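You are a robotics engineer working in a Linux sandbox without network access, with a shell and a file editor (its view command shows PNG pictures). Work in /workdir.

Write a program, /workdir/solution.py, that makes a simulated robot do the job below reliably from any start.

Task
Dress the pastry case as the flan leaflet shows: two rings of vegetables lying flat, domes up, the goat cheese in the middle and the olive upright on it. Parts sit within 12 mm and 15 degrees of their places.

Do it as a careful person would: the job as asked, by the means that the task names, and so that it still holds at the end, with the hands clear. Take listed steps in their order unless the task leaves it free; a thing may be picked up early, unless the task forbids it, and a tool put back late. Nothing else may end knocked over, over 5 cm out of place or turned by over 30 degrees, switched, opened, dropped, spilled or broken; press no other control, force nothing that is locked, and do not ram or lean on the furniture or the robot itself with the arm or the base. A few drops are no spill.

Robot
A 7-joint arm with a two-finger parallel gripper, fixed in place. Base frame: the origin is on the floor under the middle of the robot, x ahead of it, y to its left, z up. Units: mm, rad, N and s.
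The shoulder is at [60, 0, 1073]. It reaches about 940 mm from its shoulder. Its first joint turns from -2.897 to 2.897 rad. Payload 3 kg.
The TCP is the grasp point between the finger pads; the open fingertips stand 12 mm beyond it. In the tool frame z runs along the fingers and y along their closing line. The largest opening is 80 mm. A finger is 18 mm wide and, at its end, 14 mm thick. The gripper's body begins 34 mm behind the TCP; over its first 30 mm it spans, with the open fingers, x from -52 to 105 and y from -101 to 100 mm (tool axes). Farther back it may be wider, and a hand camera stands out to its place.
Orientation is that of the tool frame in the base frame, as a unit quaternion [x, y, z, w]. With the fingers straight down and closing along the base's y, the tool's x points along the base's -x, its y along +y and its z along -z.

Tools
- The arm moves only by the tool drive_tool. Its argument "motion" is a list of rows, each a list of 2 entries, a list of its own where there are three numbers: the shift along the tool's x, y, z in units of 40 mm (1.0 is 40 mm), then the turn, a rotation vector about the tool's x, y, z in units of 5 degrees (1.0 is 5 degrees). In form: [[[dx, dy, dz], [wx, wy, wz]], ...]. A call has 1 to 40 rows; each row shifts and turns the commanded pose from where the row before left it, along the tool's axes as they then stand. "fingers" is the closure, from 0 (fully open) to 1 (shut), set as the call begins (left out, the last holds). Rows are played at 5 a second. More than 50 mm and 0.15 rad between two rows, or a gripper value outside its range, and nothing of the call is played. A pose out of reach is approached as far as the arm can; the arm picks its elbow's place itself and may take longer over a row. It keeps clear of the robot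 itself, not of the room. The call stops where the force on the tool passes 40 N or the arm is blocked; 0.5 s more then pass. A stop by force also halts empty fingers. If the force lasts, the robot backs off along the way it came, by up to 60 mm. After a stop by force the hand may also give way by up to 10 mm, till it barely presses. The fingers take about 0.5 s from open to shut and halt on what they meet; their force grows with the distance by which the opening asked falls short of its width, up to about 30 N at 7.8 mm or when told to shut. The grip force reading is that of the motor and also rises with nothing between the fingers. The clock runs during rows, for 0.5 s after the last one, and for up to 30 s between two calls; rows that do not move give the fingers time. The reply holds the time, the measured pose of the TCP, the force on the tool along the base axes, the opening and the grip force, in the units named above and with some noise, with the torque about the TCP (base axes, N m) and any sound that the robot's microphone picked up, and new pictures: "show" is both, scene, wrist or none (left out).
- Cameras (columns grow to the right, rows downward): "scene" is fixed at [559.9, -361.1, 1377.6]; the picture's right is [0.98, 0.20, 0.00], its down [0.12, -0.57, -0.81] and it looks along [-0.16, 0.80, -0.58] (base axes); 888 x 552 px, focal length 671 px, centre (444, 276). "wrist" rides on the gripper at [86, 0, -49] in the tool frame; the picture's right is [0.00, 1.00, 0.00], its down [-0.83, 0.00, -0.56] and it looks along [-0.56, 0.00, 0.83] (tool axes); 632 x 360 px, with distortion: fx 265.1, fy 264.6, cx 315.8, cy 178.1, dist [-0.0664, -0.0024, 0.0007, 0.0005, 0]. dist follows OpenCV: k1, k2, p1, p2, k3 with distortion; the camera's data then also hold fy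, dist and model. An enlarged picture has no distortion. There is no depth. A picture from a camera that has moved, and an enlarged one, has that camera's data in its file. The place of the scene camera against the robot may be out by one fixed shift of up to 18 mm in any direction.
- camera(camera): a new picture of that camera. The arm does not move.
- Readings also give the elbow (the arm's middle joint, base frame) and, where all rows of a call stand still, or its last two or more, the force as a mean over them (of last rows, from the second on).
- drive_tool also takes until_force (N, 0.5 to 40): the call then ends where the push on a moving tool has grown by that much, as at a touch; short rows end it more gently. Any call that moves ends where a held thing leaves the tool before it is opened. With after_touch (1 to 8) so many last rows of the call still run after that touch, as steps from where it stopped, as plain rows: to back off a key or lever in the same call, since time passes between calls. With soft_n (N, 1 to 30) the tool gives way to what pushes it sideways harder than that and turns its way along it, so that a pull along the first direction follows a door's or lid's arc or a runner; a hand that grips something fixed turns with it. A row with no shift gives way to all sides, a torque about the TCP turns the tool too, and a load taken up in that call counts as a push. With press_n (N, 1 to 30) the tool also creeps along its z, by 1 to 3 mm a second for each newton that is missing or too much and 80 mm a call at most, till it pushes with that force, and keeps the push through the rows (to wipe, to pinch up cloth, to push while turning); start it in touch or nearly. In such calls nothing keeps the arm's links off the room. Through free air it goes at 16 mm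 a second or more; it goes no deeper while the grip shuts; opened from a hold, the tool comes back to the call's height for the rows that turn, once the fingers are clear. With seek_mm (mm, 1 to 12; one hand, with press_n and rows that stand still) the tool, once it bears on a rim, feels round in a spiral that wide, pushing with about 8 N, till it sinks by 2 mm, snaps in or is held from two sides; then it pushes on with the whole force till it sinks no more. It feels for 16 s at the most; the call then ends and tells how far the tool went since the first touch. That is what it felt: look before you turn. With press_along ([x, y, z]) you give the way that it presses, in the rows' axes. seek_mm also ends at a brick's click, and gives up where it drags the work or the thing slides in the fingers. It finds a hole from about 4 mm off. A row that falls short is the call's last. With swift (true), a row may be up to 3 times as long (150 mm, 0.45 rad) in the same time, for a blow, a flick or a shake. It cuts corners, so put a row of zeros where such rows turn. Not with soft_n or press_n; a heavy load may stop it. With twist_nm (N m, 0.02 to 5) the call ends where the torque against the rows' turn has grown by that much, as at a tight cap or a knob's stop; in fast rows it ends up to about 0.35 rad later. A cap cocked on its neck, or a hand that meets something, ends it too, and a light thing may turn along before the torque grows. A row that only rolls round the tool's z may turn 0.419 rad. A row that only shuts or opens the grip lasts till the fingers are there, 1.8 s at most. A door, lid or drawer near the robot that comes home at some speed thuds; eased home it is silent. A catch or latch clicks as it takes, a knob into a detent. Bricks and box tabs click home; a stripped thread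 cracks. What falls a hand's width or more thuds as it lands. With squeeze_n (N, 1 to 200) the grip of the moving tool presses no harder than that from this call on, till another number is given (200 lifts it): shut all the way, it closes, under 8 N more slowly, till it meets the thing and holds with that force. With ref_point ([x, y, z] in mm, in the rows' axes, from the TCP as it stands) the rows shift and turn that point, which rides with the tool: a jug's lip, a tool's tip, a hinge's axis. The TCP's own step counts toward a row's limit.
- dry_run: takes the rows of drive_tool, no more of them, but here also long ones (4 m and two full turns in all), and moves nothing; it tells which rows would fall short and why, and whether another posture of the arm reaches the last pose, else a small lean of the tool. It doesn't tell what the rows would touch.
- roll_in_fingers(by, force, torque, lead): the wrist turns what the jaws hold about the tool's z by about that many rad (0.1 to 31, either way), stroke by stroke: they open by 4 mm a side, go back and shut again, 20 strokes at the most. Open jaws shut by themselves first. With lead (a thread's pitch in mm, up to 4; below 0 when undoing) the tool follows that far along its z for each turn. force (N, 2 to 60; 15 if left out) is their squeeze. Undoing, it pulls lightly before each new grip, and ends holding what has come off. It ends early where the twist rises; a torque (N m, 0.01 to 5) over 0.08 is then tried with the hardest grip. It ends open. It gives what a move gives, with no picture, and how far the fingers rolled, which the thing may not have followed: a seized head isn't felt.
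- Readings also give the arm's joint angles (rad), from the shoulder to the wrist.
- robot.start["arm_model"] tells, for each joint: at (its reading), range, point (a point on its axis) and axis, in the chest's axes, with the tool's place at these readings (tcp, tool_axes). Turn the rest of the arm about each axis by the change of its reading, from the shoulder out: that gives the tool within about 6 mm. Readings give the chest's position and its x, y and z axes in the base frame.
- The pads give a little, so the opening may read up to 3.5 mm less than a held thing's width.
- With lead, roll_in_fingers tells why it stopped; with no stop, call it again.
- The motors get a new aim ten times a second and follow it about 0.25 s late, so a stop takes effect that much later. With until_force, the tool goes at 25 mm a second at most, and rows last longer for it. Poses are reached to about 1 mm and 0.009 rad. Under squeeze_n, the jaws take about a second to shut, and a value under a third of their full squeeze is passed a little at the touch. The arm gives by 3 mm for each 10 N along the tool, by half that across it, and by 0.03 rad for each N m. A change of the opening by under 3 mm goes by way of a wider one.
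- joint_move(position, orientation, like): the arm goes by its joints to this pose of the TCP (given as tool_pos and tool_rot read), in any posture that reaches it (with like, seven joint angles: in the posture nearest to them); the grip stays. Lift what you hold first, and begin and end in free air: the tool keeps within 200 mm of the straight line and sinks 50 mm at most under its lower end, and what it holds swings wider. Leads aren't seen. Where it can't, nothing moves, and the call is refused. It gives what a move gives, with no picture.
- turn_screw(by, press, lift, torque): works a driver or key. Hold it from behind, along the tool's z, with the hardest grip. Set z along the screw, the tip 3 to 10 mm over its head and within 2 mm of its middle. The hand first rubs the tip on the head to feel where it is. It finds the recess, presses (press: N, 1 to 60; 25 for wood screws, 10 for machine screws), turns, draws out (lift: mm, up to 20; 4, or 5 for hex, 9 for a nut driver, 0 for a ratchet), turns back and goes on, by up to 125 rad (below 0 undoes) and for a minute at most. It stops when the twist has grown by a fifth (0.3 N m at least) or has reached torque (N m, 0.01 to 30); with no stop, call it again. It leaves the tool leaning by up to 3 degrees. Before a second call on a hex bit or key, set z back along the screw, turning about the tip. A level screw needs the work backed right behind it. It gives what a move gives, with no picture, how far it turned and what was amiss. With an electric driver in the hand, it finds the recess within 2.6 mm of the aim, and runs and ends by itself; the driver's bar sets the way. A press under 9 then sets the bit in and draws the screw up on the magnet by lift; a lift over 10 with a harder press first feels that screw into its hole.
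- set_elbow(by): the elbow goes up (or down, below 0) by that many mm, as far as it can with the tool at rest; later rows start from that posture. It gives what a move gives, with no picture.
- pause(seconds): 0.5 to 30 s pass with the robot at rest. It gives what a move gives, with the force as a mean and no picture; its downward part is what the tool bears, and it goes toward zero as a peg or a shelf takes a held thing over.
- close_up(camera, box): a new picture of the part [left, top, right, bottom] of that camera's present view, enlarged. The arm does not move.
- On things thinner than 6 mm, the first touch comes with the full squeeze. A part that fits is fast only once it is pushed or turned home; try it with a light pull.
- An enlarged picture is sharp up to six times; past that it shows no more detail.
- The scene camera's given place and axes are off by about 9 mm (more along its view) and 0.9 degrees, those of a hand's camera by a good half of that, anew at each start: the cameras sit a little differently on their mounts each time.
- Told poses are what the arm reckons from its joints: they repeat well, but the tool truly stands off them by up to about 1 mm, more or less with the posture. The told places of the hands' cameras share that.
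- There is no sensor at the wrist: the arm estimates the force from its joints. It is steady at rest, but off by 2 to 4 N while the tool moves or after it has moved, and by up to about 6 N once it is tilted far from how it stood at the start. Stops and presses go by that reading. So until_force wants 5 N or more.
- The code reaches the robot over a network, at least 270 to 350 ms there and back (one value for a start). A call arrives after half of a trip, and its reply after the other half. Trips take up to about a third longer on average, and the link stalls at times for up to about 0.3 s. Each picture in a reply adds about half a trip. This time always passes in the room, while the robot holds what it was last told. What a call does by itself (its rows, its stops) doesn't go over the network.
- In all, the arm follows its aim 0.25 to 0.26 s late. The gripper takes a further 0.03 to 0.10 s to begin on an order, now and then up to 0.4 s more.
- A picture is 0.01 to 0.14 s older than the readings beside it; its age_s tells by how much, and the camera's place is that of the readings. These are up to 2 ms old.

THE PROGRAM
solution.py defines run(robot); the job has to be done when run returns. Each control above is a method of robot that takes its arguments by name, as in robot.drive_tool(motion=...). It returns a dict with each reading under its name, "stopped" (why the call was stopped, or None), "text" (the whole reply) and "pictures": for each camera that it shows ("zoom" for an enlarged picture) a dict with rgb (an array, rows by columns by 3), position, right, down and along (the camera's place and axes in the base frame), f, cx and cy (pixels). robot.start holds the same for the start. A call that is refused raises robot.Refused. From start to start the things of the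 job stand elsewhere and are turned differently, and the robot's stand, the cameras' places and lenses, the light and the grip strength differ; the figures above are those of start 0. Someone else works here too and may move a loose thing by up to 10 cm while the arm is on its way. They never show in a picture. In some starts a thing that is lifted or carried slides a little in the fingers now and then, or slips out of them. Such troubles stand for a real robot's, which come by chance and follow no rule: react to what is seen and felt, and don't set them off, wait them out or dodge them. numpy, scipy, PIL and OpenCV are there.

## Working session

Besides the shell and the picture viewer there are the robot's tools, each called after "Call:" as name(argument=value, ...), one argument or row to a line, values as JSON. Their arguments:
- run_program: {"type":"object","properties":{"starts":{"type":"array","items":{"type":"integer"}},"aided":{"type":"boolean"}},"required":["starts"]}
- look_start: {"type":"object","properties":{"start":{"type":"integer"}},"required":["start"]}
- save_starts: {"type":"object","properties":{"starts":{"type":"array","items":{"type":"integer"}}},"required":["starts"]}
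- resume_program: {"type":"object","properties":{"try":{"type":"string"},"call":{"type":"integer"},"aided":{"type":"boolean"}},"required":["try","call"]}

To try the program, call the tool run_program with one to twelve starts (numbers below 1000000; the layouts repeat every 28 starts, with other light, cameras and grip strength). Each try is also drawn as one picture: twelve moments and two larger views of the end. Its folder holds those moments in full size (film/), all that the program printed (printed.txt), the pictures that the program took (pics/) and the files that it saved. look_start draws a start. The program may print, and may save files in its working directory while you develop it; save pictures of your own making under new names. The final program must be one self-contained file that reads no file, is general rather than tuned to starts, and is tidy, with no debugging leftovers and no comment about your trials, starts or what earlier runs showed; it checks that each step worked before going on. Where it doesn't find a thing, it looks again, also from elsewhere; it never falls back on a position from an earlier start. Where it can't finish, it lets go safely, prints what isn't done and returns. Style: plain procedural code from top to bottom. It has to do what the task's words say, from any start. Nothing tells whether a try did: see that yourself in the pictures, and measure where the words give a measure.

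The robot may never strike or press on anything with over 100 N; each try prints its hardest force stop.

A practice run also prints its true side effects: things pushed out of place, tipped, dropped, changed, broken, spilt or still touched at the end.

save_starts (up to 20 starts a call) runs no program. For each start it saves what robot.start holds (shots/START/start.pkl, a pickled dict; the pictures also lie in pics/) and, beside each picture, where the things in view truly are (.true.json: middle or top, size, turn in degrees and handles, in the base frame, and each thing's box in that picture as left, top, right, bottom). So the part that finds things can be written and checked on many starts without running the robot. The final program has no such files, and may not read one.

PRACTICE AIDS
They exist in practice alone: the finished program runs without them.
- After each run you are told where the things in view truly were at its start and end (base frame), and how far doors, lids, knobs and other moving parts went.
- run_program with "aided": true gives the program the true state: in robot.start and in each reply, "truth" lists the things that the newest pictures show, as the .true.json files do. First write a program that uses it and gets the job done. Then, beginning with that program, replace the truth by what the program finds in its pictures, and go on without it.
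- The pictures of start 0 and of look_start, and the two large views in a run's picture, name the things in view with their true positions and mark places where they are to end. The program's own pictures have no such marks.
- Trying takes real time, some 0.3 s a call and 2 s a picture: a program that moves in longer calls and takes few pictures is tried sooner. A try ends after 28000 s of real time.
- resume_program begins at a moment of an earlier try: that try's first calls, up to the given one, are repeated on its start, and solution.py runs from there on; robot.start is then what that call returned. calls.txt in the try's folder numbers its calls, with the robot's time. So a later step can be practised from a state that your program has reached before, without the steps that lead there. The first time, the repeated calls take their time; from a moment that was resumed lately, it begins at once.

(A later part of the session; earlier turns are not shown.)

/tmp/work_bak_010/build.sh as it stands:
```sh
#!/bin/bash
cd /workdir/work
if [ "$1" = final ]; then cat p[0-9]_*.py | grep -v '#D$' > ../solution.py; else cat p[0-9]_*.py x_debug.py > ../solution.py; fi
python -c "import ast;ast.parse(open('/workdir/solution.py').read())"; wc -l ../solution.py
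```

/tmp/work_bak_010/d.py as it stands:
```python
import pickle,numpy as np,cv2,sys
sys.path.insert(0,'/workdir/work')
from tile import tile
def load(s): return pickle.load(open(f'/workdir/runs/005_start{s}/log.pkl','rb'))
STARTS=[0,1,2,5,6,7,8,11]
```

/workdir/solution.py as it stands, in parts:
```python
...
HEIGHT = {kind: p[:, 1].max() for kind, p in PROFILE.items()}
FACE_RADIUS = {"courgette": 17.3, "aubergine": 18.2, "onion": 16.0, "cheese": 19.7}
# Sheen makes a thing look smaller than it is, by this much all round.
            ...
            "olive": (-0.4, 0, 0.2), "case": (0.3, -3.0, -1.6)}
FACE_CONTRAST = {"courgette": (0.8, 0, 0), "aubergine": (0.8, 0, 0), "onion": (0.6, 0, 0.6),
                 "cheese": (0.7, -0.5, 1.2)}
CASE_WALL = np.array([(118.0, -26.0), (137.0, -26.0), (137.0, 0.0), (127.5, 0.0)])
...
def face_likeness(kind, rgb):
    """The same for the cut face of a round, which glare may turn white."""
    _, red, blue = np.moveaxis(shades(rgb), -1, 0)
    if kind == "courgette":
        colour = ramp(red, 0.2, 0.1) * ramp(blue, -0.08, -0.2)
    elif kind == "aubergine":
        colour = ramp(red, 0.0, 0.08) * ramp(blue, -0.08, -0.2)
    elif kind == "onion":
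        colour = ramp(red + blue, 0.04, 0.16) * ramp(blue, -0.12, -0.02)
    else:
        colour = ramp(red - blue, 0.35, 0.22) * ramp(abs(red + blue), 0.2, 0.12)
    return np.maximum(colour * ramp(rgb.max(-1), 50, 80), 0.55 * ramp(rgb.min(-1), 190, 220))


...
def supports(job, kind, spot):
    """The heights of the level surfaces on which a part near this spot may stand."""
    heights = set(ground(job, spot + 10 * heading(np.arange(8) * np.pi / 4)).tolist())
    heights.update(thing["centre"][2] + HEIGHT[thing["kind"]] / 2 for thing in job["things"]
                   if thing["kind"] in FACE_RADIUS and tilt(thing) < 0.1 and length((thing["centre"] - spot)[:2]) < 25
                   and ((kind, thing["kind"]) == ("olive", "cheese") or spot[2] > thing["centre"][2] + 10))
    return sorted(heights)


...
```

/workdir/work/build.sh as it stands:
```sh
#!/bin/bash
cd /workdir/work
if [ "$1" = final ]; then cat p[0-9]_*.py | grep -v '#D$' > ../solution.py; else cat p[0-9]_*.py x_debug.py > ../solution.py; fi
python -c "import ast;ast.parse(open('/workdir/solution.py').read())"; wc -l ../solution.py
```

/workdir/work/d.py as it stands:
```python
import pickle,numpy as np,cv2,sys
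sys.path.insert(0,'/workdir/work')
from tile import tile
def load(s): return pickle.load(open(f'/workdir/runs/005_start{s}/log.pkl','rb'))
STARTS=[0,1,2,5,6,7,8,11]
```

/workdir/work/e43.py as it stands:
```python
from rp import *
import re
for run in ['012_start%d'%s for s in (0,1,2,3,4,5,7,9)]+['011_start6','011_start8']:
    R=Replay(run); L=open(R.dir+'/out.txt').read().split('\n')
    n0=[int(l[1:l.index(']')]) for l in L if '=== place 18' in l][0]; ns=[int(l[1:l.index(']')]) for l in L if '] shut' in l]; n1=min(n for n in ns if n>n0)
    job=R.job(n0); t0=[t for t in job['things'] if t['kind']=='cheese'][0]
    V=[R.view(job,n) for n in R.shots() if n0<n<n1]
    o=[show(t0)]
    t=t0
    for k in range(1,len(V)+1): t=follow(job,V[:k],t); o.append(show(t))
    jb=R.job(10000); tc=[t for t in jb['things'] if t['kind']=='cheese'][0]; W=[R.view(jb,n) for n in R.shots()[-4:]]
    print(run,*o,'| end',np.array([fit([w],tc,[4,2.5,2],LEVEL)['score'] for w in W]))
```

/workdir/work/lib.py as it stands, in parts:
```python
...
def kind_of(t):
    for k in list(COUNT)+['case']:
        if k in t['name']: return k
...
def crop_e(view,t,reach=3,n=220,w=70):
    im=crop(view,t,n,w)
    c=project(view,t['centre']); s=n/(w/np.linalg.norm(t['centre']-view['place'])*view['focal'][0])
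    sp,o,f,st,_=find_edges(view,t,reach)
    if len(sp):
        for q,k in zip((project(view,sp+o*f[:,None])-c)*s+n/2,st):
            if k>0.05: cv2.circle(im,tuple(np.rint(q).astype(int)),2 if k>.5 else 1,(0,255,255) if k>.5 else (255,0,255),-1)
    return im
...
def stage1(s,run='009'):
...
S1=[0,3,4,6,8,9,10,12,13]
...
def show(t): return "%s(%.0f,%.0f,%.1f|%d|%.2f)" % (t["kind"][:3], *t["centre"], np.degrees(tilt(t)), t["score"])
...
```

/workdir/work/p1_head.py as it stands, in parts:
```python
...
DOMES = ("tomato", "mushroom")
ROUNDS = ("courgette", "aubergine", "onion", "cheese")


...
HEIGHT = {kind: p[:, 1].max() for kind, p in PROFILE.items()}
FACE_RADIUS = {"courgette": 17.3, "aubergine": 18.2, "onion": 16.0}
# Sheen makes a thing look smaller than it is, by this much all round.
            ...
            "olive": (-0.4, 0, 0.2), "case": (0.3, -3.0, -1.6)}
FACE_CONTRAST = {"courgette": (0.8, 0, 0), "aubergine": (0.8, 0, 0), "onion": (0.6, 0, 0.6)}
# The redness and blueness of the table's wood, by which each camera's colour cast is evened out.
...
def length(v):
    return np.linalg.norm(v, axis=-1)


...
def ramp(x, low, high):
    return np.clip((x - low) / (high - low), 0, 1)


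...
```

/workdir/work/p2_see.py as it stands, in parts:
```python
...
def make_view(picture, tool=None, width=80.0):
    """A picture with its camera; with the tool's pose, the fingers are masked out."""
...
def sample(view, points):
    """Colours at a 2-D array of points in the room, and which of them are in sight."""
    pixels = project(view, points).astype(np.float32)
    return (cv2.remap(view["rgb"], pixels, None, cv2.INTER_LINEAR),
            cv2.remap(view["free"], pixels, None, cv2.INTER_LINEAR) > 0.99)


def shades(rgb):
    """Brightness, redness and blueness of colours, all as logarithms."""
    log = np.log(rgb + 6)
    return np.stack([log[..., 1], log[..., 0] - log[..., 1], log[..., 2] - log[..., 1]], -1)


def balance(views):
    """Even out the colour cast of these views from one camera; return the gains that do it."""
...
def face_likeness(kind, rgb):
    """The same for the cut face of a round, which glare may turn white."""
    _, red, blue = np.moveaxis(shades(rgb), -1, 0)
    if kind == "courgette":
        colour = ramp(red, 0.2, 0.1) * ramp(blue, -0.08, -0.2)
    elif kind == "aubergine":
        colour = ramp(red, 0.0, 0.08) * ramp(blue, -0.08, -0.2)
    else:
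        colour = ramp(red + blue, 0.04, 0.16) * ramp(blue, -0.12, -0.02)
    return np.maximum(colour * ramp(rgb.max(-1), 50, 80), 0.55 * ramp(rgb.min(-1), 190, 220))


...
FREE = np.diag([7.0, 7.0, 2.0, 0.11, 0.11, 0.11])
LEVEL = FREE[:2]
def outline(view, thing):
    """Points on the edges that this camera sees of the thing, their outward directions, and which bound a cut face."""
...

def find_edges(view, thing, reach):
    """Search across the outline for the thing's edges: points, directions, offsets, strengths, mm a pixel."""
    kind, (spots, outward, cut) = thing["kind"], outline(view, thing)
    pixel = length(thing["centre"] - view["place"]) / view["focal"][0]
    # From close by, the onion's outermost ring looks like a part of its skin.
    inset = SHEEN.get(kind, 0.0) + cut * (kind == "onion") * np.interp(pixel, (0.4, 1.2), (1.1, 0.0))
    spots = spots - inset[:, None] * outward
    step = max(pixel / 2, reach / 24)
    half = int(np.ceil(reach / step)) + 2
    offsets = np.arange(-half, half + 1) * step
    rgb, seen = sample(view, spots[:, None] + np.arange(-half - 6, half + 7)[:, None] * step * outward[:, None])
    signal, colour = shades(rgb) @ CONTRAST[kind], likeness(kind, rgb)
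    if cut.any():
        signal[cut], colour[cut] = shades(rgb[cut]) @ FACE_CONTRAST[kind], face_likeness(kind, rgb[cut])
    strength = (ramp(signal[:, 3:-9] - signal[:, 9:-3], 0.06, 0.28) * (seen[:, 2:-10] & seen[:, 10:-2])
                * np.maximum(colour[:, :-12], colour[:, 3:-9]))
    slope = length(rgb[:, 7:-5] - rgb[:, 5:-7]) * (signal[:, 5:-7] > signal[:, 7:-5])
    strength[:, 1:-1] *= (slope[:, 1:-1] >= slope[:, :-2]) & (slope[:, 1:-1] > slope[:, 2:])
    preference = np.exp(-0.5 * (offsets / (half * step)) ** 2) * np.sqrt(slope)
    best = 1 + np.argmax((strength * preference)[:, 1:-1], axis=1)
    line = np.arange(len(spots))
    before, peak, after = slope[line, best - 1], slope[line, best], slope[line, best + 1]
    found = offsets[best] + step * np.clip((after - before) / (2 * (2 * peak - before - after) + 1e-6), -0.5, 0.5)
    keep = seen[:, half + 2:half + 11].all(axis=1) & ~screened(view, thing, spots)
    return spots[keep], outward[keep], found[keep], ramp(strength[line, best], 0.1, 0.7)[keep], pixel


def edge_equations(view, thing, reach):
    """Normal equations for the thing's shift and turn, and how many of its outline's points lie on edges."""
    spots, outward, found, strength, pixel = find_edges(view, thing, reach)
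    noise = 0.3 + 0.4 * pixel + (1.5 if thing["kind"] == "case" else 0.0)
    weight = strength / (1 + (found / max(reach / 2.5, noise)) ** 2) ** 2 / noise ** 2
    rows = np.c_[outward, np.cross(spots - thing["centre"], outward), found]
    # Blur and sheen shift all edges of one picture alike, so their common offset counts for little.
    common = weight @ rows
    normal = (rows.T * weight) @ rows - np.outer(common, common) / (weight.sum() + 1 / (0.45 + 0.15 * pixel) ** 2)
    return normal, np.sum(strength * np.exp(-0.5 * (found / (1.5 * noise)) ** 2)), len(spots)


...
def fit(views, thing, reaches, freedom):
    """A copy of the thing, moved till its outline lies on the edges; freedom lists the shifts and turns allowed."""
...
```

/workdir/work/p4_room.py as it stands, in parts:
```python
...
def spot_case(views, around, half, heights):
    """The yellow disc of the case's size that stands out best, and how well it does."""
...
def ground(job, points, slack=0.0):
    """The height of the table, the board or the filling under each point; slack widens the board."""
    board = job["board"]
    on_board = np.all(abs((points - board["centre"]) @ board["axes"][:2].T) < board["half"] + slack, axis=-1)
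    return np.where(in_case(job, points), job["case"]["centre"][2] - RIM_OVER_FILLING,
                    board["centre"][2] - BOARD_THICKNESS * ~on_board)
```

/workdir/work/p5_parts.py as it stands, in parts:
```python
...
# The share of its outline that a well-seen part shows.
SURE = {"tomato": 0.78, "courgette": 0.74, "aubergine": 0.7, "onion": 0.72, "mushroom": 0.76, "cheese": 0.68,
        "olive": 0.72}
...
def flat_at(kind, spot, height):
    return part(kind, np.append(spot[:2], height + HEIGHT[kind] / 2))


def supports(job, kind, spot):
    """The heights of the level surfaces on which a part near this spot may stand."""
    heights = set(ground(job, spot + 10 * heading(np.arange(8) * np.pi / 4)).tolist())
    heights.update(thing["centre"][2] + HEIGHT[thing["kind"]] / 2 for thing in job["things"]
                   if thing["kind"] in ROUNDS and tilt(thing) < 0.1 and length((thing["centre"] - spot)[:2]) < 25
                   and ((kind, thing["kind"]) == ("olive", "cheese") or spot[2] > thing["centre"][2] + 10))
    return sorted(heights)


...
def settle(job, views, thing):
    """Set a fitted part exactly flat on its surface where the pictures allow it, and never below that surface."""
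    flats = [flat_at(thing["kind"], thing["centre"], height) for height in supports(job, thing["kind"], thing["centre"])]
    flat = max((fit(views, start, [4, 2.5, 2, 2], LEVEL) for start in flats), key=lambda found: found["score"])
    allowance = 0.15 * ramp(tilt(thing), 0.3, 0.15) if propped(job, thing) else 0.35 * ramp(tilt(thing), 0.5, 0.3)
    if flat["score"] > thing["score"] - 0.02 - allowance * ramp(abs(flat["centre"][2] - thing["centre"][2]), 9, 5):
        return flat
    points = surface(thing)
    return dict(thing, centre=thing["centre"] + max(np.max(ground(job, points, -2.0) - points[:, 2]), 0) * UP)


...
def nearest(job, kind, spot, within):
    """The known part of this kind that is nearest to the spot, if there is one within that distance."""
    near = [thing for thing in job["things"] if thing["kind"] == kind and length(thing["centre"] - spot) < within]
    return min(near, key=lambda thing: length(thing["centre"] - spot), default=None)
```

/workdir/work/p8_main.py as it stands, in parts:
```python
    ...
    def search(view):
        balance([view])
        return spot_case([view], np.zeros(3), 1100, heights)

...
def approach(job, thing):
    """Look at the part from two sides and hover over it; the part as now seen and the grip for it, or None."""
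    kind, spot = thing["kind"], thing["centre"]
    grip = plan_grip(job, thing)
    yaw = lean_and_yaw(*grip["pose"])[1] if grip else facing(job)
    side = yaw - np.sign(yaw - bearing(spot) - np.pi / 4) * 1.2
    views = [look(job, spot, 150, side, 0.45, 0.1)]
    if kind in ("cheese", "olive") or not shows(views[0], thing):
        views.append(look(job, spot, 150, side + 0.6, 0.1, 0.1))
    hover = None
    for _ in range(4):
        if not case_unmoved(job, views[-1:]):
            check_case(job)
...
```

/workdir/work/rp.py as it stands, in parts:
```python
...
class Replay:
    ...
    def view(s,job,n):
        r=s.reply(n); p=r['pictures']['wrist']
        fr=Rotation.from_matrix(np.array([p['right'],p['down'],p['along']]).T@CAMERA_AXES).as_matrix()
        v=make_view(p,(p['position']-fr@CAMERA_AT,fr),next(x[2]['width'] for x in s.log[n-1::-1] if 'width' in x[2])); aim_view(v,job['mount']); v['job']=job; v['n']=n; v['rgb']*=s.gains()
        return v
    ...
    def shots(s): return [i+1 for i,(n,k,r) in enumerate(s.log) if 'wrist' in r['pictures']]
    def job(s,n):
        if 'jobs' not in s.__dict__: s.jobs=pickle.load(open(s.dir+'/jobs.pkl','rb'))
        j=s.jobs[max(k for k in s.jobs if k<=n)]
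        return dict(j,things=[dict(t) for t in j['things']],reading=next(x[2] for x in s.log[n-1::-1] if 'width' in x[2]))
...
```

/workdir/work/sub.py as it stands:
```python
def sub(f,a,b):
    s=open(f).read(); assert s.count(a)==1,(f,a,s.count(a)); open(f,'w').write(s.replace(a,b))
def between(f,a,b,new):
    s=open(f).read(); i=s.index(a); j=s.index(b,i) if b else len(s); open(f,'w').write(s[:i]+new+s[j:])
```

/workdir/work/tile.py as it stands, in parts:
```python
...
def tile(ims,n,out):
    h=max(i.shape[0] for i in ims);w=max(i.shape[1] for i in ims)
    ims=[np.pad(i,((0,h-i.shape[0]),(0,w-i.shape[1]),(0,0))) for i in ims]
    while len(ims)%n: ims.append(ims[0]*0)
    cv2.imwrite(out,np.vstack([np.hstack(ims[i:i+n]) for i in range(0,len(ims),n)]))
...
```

```bash
cd /workdir/work; cat > e44.py <<'E'
from rp import *
ims=[]
for run in ['011_start8','012_start0','012_start7','011_start6']:
    R=Replay(run); jb=R.job(10000); tc=[t for t in jb['things'] if t['kind']=='cheese'][0]; W=[R.view(jb,n) for n in R.shots()[-4:]]
    for w in W:
        f=fit([w],tc,[4,2.5,2],LEVEL); ims.append(crop_e(w,f,2,240,70))
        if run=='011_start8' or w is W[0]:
            sp,o,fo,st,_=find_edges(w,f,2); m=st<.4
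            if m.any():
                a=sample(w,(sp[m]-2*o[m])[None])[0][0]; b=sample(w,(sp[m]+2*o[m])[None])[0][0]; print(run,w['n'],m.sum(),np.median(shades(a),0),np.median(shades(b),0))
tile(ims,8,'t.png')
E
rm -f t.png; python e44.py
```

```text
011_start8 526 18 [ 4.26  0.17 -0.21] [ 4.9   0.15 -0.28]
011_start8 528 16 [ 3.55  0.23 -0.19] [ 4.02  0.11 -0.39]
011_start8 532 4 [ 4.96  0.05 -0.11] [ 5.27  0.04 -0.15]
012_start0 440 12 [ 5.44  0.02 -0.04] [ 5.53 -0.   -0.03]
012_start7 462 10 [ 5.22  0.03 -0.04] [ 5.34  0.01 -0.02]
011_start6 593 1 [ 5.04  0.04 -0.06] [ 4.84  0.09 -0.37]
```

View /workdir/work/t.png

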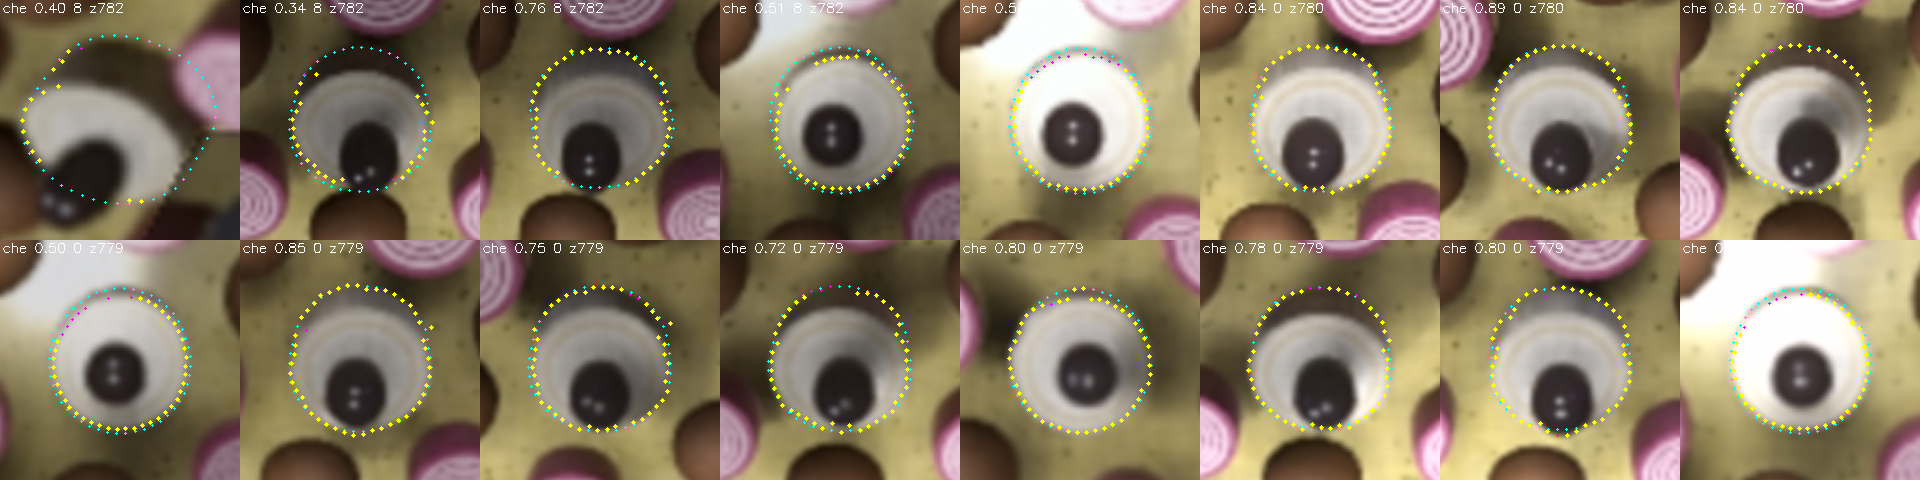

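```bash
cd /workdir/work; python - <<'E'
from sub import *
sub('p1_head.py',', "onion": 16.0}',', "onion": 16.0, "cheese": 19.7}')
sub('p1_head.py',''', "onion": (0.6, 0, 0.6)}''',''', "onion": (0.6, 0, 0.6),
                 "cheese": (0.7, -0.5, 1.2)}''')
sub('p2_see.py','''    else:
        colour = ramp(red + blue, 0.04, 0.16) * ramp(blue, -0.12, -0.02)
''','''    elif kind == "onion":
        colour = ramp(red + blue, 0.04, 0.16) * ramp(blue, -0.12, -0.02)
    else:
        colour = ramp(red - blue, 0.35, 0.22) * ramp(abs(red + blue), 0.2, 0.12)
''')
sub('p5_parts.py','''if thing["kind"] in ROUNDS and tilt''','''if thing["kind"] in FACE_RADIUS and tilt''')
sub('p1_head.py','''ROUNDS = ("courgette", "aubergine", "onion", "cheese")
''','')
sub('p2_see.py','''def find_edges(view, thing, reach):
    """Search across the outline for the thing's edges: points, directions, offsets, strengths, mm a pixel."""
    kind, (spots, outward, cut) = thing["kind"], outline(view, thing)
    pixel = length(thing["centre"] - view["place"]) / view["focal"][0]
''','''def pixel_size(view, thing):
    return length(thing["centre"] - view["place"]) / view["focal"][0]


def find_edges(view, thing, reach):
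    """Search across the outline for the thing's edges: points, directions, offsets, strengths, how many should show."""
    kind, pixel, (spots, outward, cut) = thing["kind"], pixel_size(view, thing), outline(view, thing)
''')
sub('p2_see.py','''    return spots[keep], outward[keep], found[keep], ramp(strength[line, best], 0.1, 0.7)[keep], pixel
''','''    # The cheese's white side merges either with its face or, in the shade, with the ground.
    due = keep.sum() - (0.6 * np.sum(keep & ~cut) if kind == "cheese" else 0)
    return spots[keep], outward[keep], found[keep], ramp(strength[line, best], 0.1, 0.7)[keep], due
''')
sub('p2_see.py','''    spots, outward, found, strength, pixel = find_edges(view, thing, reach)
''','''    spots, outward, found, strength, due = find_edges(view, thing, reach)
    pixel = pixel_size(view, thing)
''')
sub('p2_see.py','''(1.5 * noise)) ** 2)), len(spots)''','''(1.5 * noise)) ** 2)), due''')
sub('p2_see.py','''and how many of its outline's points lie on edges."""''','''how many of its points lie on edges and how many should."""''')
sub('p5_parts.py','"cheese": 0.68','"cheese": 0.74')
E
python e43.py; export OMP_NUM_THREADS=1; (python e19.py 0 > o1.txt 2>&1 &  python e19.py 1 > o2.txt 2>&1; wait); cat o1.txt o2.txt | cut -c1-36,105-; python e41.py | grep cheese
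```

```text
012_start0 che(814,322,769.1|30|0.76) che(815,322,771.3|0|0.84) che(815,322,771.3|0|0.76) | end [0.81 1.09 1.02 1.1 ]
012_start1 che(731,198,767.9|30|0.81) che(731,199,767.4|29|1.17) che(731,198,767.8|31|1.04) | end [0.76 0.99 0.92 1.05]
012_start2 che(800,238,770.0|0|0.88) che(800,238,770.0|0|1.13) che(800,238,770.0|0|1.06) | end [0.84 0.99 1.03 1.05]
012_start3 che(747,349,758.4|0|0.83) che(747,349,758.4|0|1.10) che(747,349,758.4|0|1.08) | end [0.88 1.08 1.09 0.97]
012_start4 che(791,376,757.9|0|0.81) che(791,376,757.9|0|0.99) che(791,376,757.9|0|1.03) | end [0.91 1.06 0.97 1.01]
012_start5 che(698,79,764.7|19|0.91) che(699,79,764.6|18|1.14) che(699,79,765.0|18|1.14) | end [0.82 1.09 1.06 1.06]
012_start7 che(518,499,757.7|0|0.83) che(518,499,757.7|0|1.15) che(518,499,757.7|0|1.11) | end [0.77 1.16 0.89 1.05]
012_start9 che(559,281,769.9|0|0.83) che(559,281,769.9|0|1.15) che(558,281,769.9|0|1.08) | end [0.83 0.94 0.91 0.96]
011_start6 che(786,195,769.6|0|0.77) che(786,195,769.6|0|1.11) che(786,195,769.6|0|1.12) | end [1.01 1.02 1.01 0.81]
011_start8 che(630,316,769.7|0|0.88) che(629,315,769.7|0|1.16) che(629,315,769.7|0|1.10) | end [0.67 0.54 0.94 0.8 ]
0 20 cpu 8 err max 2.8 mean 2.3 tom e 0.99-0.99 oli 0.83-0.83 [30, 29, 30]
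4 20 cpu 12 err max 1.6 mean 1.2 tomhe 1.07-1.07 oli 0.84-0.84 [33]
8 20 cpu 8 err max 1.6 mean 0.9 tom e 1.14-1.14 oli 0.86-0.86 [25, 25, 17, 26]
10 20 cpu 7 err max 2.1 mean 1.7 tomhe 1.01-1.01 oli 0.84-0.84 [24, 28, 19]
13 20 cpu 9 err max 1.4 mean 1.1 tomhe 1.07-1.07 oli 0.91-0.91 [34]
3 20 cpu 12 err max 2.1 mean 1.6 tomhe 1.11-1.11 oli 0.83-0.83 [25, 30, 21]
6 20 cpu 12 err max 1.4 mean 0.7 tomhe 1.02-1.02 oli 0.93-0.93 [89, 26, 17, 21, 24]
9 20 cpu 11 err max 1.8 mean 1.3 tomhe 1.09-1.09 oli 0.93-0.93 [18, 24]
12 20 cpu 10 err max 7.2 mean 2.0 toche 1.10-1.10 oli 0.93-0.93 [22, 3]
('cheese', 't15') 5 median [-0.1  0.1 14.   2.4] std [0.5 0.4 1.5] ratio [1.59, 1.85, 2.37, 3.12, 3.54]
('cheese', 'true') 5 median [-0.1  0.1  1.   1.1] std [0.5 0.6 0.9] ratio [0.99, 0.99, 1.05, 1.53, 1.7]
('cheese', 'z3') 5 median [1.  2.2 1.  5.7] std [0.5 0.4 1. ] ratio [3.04, 3.97, 5.69, 10.91, 14.33]
```

```bash
cd /workdir/work; python - <<'E'
from sub import *
sub('p2_see.py','''    due = keep.sum() - (0.6 * np.sum(keep & ~cut) if kind == "cheese" else 0)
''','''    due = np.sum(keep & (cut | (kind != "cheese")))
''')
sub('p5_parts.py','"cheese": 0.74','"cheese": 0.82')
E
python e43.py; python - <<'E'
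from rp import *
R=Replay('012_start0'); job=R.job(373); b=job['board']; print((np.array([815,322,771])-b['centre'])@b['axes'].T,b['half'])
import glob
for s in S1:
    job,vs,T=stage1(s); b=job['board']
    for t in T:
        if kind_of(t) in (None,'case'): continue
        o=abs((np.array(t['centre'])-b['centre'])@b['axes'][:2].T)-b['half']
        if -22<o.max()<30: print('%s %.0f z%.0f t%d;'%(kind_of(t)[:3],o.max(),t['centre'][2],t['tilt']),end=' ')
E
```

```text
012_start0 che(814,322,769.1|30|0.76) che(815,322,771.3|0|0.99) che(815,322,771.3|0|0.91) | end [0.95 1.34 1.26 1.34]
012_start1 che(731,198,767.9|30|0.81) che(731,199,767.4|29|1.43) che(731,198,767.8|31|1.27) | end [0.9  1.22 1.13 1.3 ]
012_start2 che(800,238,770.0|0|0.88) che(800,238,770.0|0|1.41) che(800,238,770.0|0|1.31) | end [0.99 1.23 1.27 1.3 ]
012_start3 che(747,349,758.4|0|0.83) che(747,349,758.4|0|1.34) che(747,349,758.4|0|1.33) | end [1.04 1.33 1.33 1.2 ]
012_start4 che(791,376,757.9|0|0.81) che(791,376,757.9|0|1.17) che(791,376,757.9|0|1.24) | end [1.08 1.32 1.19 1.25]
012_start5 che(698,79,764.7|19|0.91) che(699,79,764.6|18|1.43) che(699,79,765.0|18|1.42) | end [0.97 1.33 1.31 1.29]
012_start7 che(518,499,757.7|0|0.83) che(518,499,757.7|0|1.41) che(518,499,757.7|0|1.38) | end [0.9  1.44 1.09 1.28]
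012_start9 che(559,281,769.9|0|0.83) che(559,281,769.9|0|1.42) che(558,281,769.9|0|1.34) | end [0.98 1.16 1.13 1.17]
011_start6 che(786,195,769.6|0|0.77) che(786,195,769.6|0|1.35) che(786,195,769.6|0|1.38) | end [1.19 1.27 1.25 0.96]
011_start8 che(630,316,769.7|0|0.88) che(629,315,769.7|0|1.44) che(629,315,769.7|0|1.37) | end [0.9  0.67 1.21 0.96]
[359.55 171.48   7.65] [429.   164.25]
cou 12 z766 t30; tom 22 z760 t0; aub 24 z758 t0; oni -6 z770 t0; oni 16 z765 t27; tom 9 z769 t32; aub 13 z766 t24; cou 14 z766 t26; tom -9 z772 t0; aub -1 z770 t0; cou 23 z758 t0; oni 11 z766 t32; tom 11 z769 t28; aub 14 z766 t24; aub 20 z765 t20; oni 16 z765 t26; oni -8 z770 t0; tom 16 z768 t24; tom 13 z769 t27; aub 21 z764 t19; aub -19 z770 t0; tom 22 z760 t0; aub 21 z758 t0; mus 16 z765 t26; cou 11 z766 t27; aub 18 z765 t20; tom -16 z772 t0; aub -6 z770 t0; cou 16 z765 t22; oni 16 z765 t26; oni -21 z770 t0; tom 15 z768 t26; aub 23 z758 t0; aub 14 z766 t24; cou 29 z758 t0; tom -4 z772 t0; aub 29 z758 t0; tom 27 z760 t0; aub -1 z770 t0; oni 11 z766 t32; 
```

```bash
cd /workdir/work; python - <<'E'
from sub import *
sub('p5_parts.py','''def supports(job, kind, spot):
    """The heights of the level surfaces on which a part near this spot may stand."""
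    heights = set(ground(job, spot + 10 * heading''','''def supports(job, kind, spot, doubt=10.0):
    """The heights of the level surfaces on which a part within doubt of this spot may stand."""
    heights = set(ground(job, spot + doubt * heading''')
sub('p5_parts.py','''    flats = [flat_at(thing["kind"], thing["centre"], height) for height in supports(job, thing["kind"], thing["centre"])]
''','''    kind, spot = thing["kind"], thing["centre"]
    flats = [flat_at(kind, spot, height) for height in supports(job, kind, spot, 4.5)]
''')
sub('p5_parts.py','''abs(flat["centre"][2] - thing["centre"][2]), 9, 5)''','''abs(flat["centre"][2] - spot[2]), 9, 5)''')
sub('p5_parts.py','''centre=thing["centre"] + max(np.max(ground''','''centre=spot + max(np.max(ground''')
E
python e43.py | head -1; cat > e42.py <<'E'
from rp import *
R=Replay('012_start0'); job=R.job(373); t0=nearest(job,'cheese',np.array([814,322,769]),30); print(show(t0),t0['axis'])
V=[R.view(job,n) for n in (375,377)]; ims=[]
for vs in (V[:1],V):
    t=fit(vs,t0,[6,4,3,2.5,2,2],FREE); print(show(t),t['axis']); ims+=[crop_e(v,t,2,300,80) for v in V]
ims+=[crop_e(v,t0,2,300,80) for v in V]
print([fit([v],t0,[2],LEVEL)['score'] for v in V])
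tile(ims,6,'t.png')
E
rm -f t.png; python e42.py
```

```text
012_start0 che(814,322,769.1|30|0.76) che(815,322,773.1|9|1.03) che(813,322,769.7|27|0.94) | end [0.95 1.34 1.26 1.34]
che(814,322,769.1|30|0.76) [0.35 0.36 0.86]
che(813,321,769.5|20|1.05) [0.34 0.12 0.93]
che(814,322,769.0|28|1.07) [0.39 0.28 0.88]
[np.float64(1.1536257048350458), np.float64(1.1756399612207242)]
```

View /workdir/work/t.png

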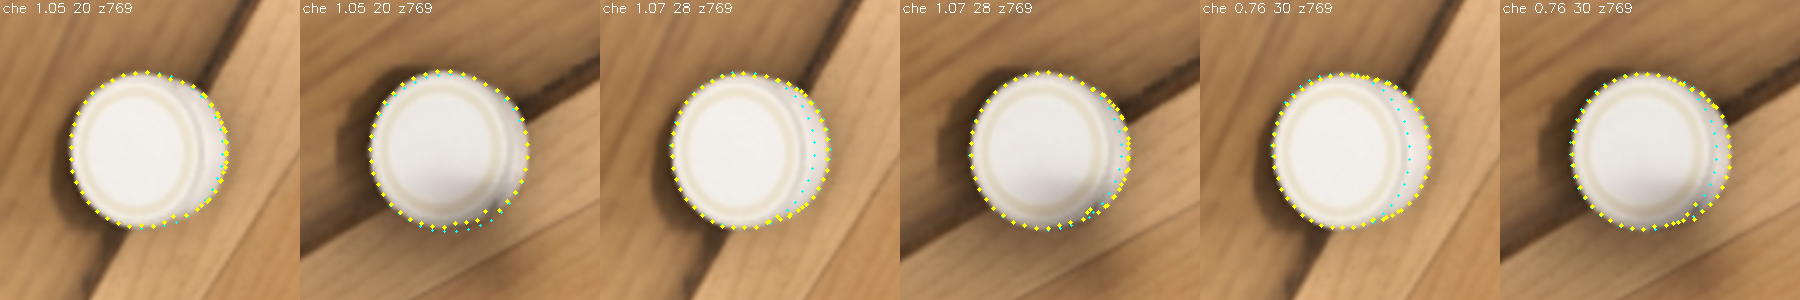

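```bash
cd /workdir/work; grep -h -B7 'left the tool' ../runs/01[0-2]*/out.txt | grep -v '] case\|in case' | cut -c1-170; python - <<'E'
import re,glob,numpy as np
for f in sorted(glob.glob('/workdir/runs/01[12]*/out.txt')):
    w={}
    for l in open(f):
        if '=== place' in l: k=l.split()[4]
        m=re.search(r'\] shut (\S+) (\S+)',l)
        if m: w0=float(m.group(1))
        m=re.search(r'\] down .* (\S+)$',l)
        if m and k in('tomato','mushroom'): w.setdefault(k,[]).append('%.1f>%.1f'%(w0,float(m.group(1))))
        m=re.search(r'held (\S+) -> (\S+) \[(.*)\] \[(.*)\] turn (\S+)',l)
        if m:
            d=[float(x) for x in m.group(4).split()]
            if d[2]>2 or abs(float(m.group(5)))>12: print('   ',k,l.strip())
    print(f.split('/')[3],*[' '.join(v) for v in w.values()],sep=' | ')
E
```

```text
[39] === place 0 tomato try 0 clock 77.3
[39] grip tom(405,542,772.3|0|0.93) cost -4.8 over 3.0 gap 6.0 open 6.0 yaw 45 lean 0 strain 0.0
[41] grip tom(405,542,772.3|0|0.91) cost -6.0 over 3.0 gap 6.0 open 6.0 yaw 60 lean 0 strain 0.0
[43] grip tom(405,543,772.3|0|0.89) cost -6.3 over 3.0 gap 6.0 open 6.0 yaw 60 lean 0 strain 0.0
[47] shut 37.4 3.7 [0.0, -0.2, 0.9]
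[49] held 0.48 -> 0.60 [ 0.5 -0.   4.3] [-0.6  0.   1.2] turn 5
[49] release cost -12.1 gap 5.0 room 3.0 miss 0.0 lift 0.0 flat -0 slant 0 yaw 120 lean 0 strain 0.0
[50] drive 10 [ 0.   0.2 -1.9] stopped in row 10: the held thing left the tool; the commanded pose is now the measured one
--
[525] release cost -10.0 gap 3.4 room 3.0 miss 2.0 lift 0.0 flat 2 slant 0 yaw -10 lean 2 strain 0.0
[527] held 0.88 -> 0.89 [0.1 0.  5.9] [ 0.2 -0.  -0. ] turn 4
[530] drive 6 [  3.    0.1 -14.6] stopped in row 6: the held thing left the tool; the commanded pose is now the measured one
--
[75] === place 2 tomato try 0 clock 151.5
[75] grip tom(130,569,772.2|0|0.96) cost -4.0 over 4.0 gap 6.0 open 6.0 yaw 60 lean 0 strain 0.0
[77] grip tom(130,568,772.2|0|0.88) cost -5.3 over 4.0 gap 6.0 open 6.0 yaw 75 lean 0 strain 0.0
[79] grip tom(130,568,772.2|0|0.87) cost -5.5 over 4.0 gap 6.0 open 6.0 yaw 75 lean 0 strain 0.0
[83] shut 37.1 4.7 [0.6, 0.8, -0.2]
[84] drive 4 [-0.5 -0.2 -0.9] stopped in row 4: the held thing left the tool; the commanded pose is now the measured one
    tomato [49] held 0.54 -> 0.71 [-1.5 -0.   5.5] [ 0.7 -0.   2.1] turn 27
    tomato [105] held 0.45 -> 0.46 [1.6 0.  4.9] [0.2 0.  2.2] turn 9
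011_start1 | 37.1>37.1 37.4>37.6 37.2>37.2 38.0>38.0 | 31.5>31.5 31.6>31.6 32.4>32.4
    tomato [105] held 0.40 -> 0.45 [-0.7 -0.   5.9] [0.6 0.  2.6] turn 12
    aubergine [195] held 0.42 -> 0.68 [-2.7 -0.  11.3] [-0.1 -0.  -1.1] turn -19
    aubergine [197] held 0.57 -> 0.91 [-2.8 -0.  10.2] [0.8 0.  0.6] turn 18
    onion [292] held 0.44 -> 0.50 [-2.1 -0.  12.4] [-0.2  0.  -0.6] turn -20
011_start6 | 37.6>37.6 36.5>36.5 37.8>37.8 37.8>37.8 | 31.8>31.8 31.0>31.0 31.5>31.5
    tomato [109] held 0.30 -> 0.54 [0.1 0.  4.7] [ 1.5 -0.   2.3] turn 14
    courgette [129] held 0.49 -> 0.48 [ 0.6 -0.  12.2] [-0.4  0.   3.4] turn 7
    courgette [165] held 0.44 -> 0.43 [ 0.5  0.  12.7] [-0.8  0.   2.9] turn 7
011_start8 | 37.6>37.6 37.6>37.6 37.2>37.2 37.6>37.6 | 31.2>31.2 31.6>31.6 31.6>31.6
012_start0 | 37.8>37.8 37.8>37.8 37.3>37.3 37.7>37.7 | 31.8>31.8 31.5>31.4 31.7>31.5
    tomato [49] held 0.53 -> 0.71 [ 0.4 -0.   4.6] [ 1.9 -0.   0.5] turn -16
    tomato [51] held 0.47 -> 0.68 [ 0.4 -0.   4.6] [ 1.7 -0.   0.5] turn -15
    tomato [105] held 0.42 -> 0.43 [ 1.4 -0.   5.4] [ 0.2 -0.   2.4] turn 10
012_start1 | 37.1>37.1 37.7>37.8 37.3>37.3 37.8>37.8 | 31.7>31.7 31.9>31.9 31.9>31.9
    mushroom [361] held 0.85 -> 0.94 [ 0.1 -0.   5.7] [-0.2  0.   1.6] turn -15
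012_start2 | 37.4>37.4 38.1>38.1 37.4>37.4 37.8>38.1 | 32.0>32.0 31.7>31.7 32.0>32.0
    tomato [67] held 0.49 -> 0.57 [ 1.2 -0.   4.2] [2.2 0.  0.9] turn -16
    tomato [69] held 0.51 -> 0.60 [ 1.2 -0.   4.2] [ 2.  -0.   1.9] turn -19
012_start3 | 37.6>37.6 37.4>37.4 37.8>37.8 37.1>37.0 | 31.8>31.8 31.8>31.8 31.7>31.7 32.0>32.0
012_start4 | 37.1>37.1 38.2>38.2 38.2>38.2 37.8>37.8 | 32.4>32.4 32.4>31.6 31.6>31.6
012_start5 | 37.1>37.1 37.4>37.4 38.2>38.2 37.1>37.4 | 32.0>32.0 31.7>31.7 32.0>32.0 32.0>32.0
    onion [286] held 0.59 -> 0.74 [ 0.   0.  12.4] [-1.2 -0.   3.1] turn 6
012_start7 | 37.4>37.4 35.7>36.8 37.8>37.8 36.8>37.1 | 31.8>31.8 31.1>31.1 31.8>31.8
    tomato [87] held 0.46 -> 0.58 [-0.3 -0.   4.5] [-0.6  0.   2.4] turn 7
    onion [309] held 0.52 -> 0.69 [ 0.2 -0.  12.2] [-1.1  0.   3.5] turn 5
012_start9 | 37.5>37.5 35.6>36.9 37.5>37.5 35.6>36.0 | 31.9>31.9 31.0>31.0 31.6>31.6
```

```bash
cd /workdir/work; ./build.sh; python - <<'E'
from lib import *
for s in sorted(int(x) for x in __import__('os').listdir('../shots')):
    st=pickle.load(open(f'../shots/{s}/start.pkl','rb')); v=make_view(st['pictures']['scene']); balance([v])
    sc,p=spot_case([v],np.zeros(3),1100,np.arange(600,920,20))
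    import json
    T=[t for c in ('scene','wrist') for t in json.load(open(f'../shots/{s}/pics/000_{c}.true.json'))['things'] if 'case' in t['name']]
    e=length((p-T[0]['centre'])[:2]) if T else -1
    if sc<0.8 or e>45: print(s,'%.2f %.0f z%.0f'%(sc,e,p[2]),end='; ')
E
```

```text
1403 ../solution.py
12 0.61 15 z840; 40 0.83 46 z820; 57 0.94 46 z820; 60 0.75 47 z820; 86 0.97 66 z820; 
```

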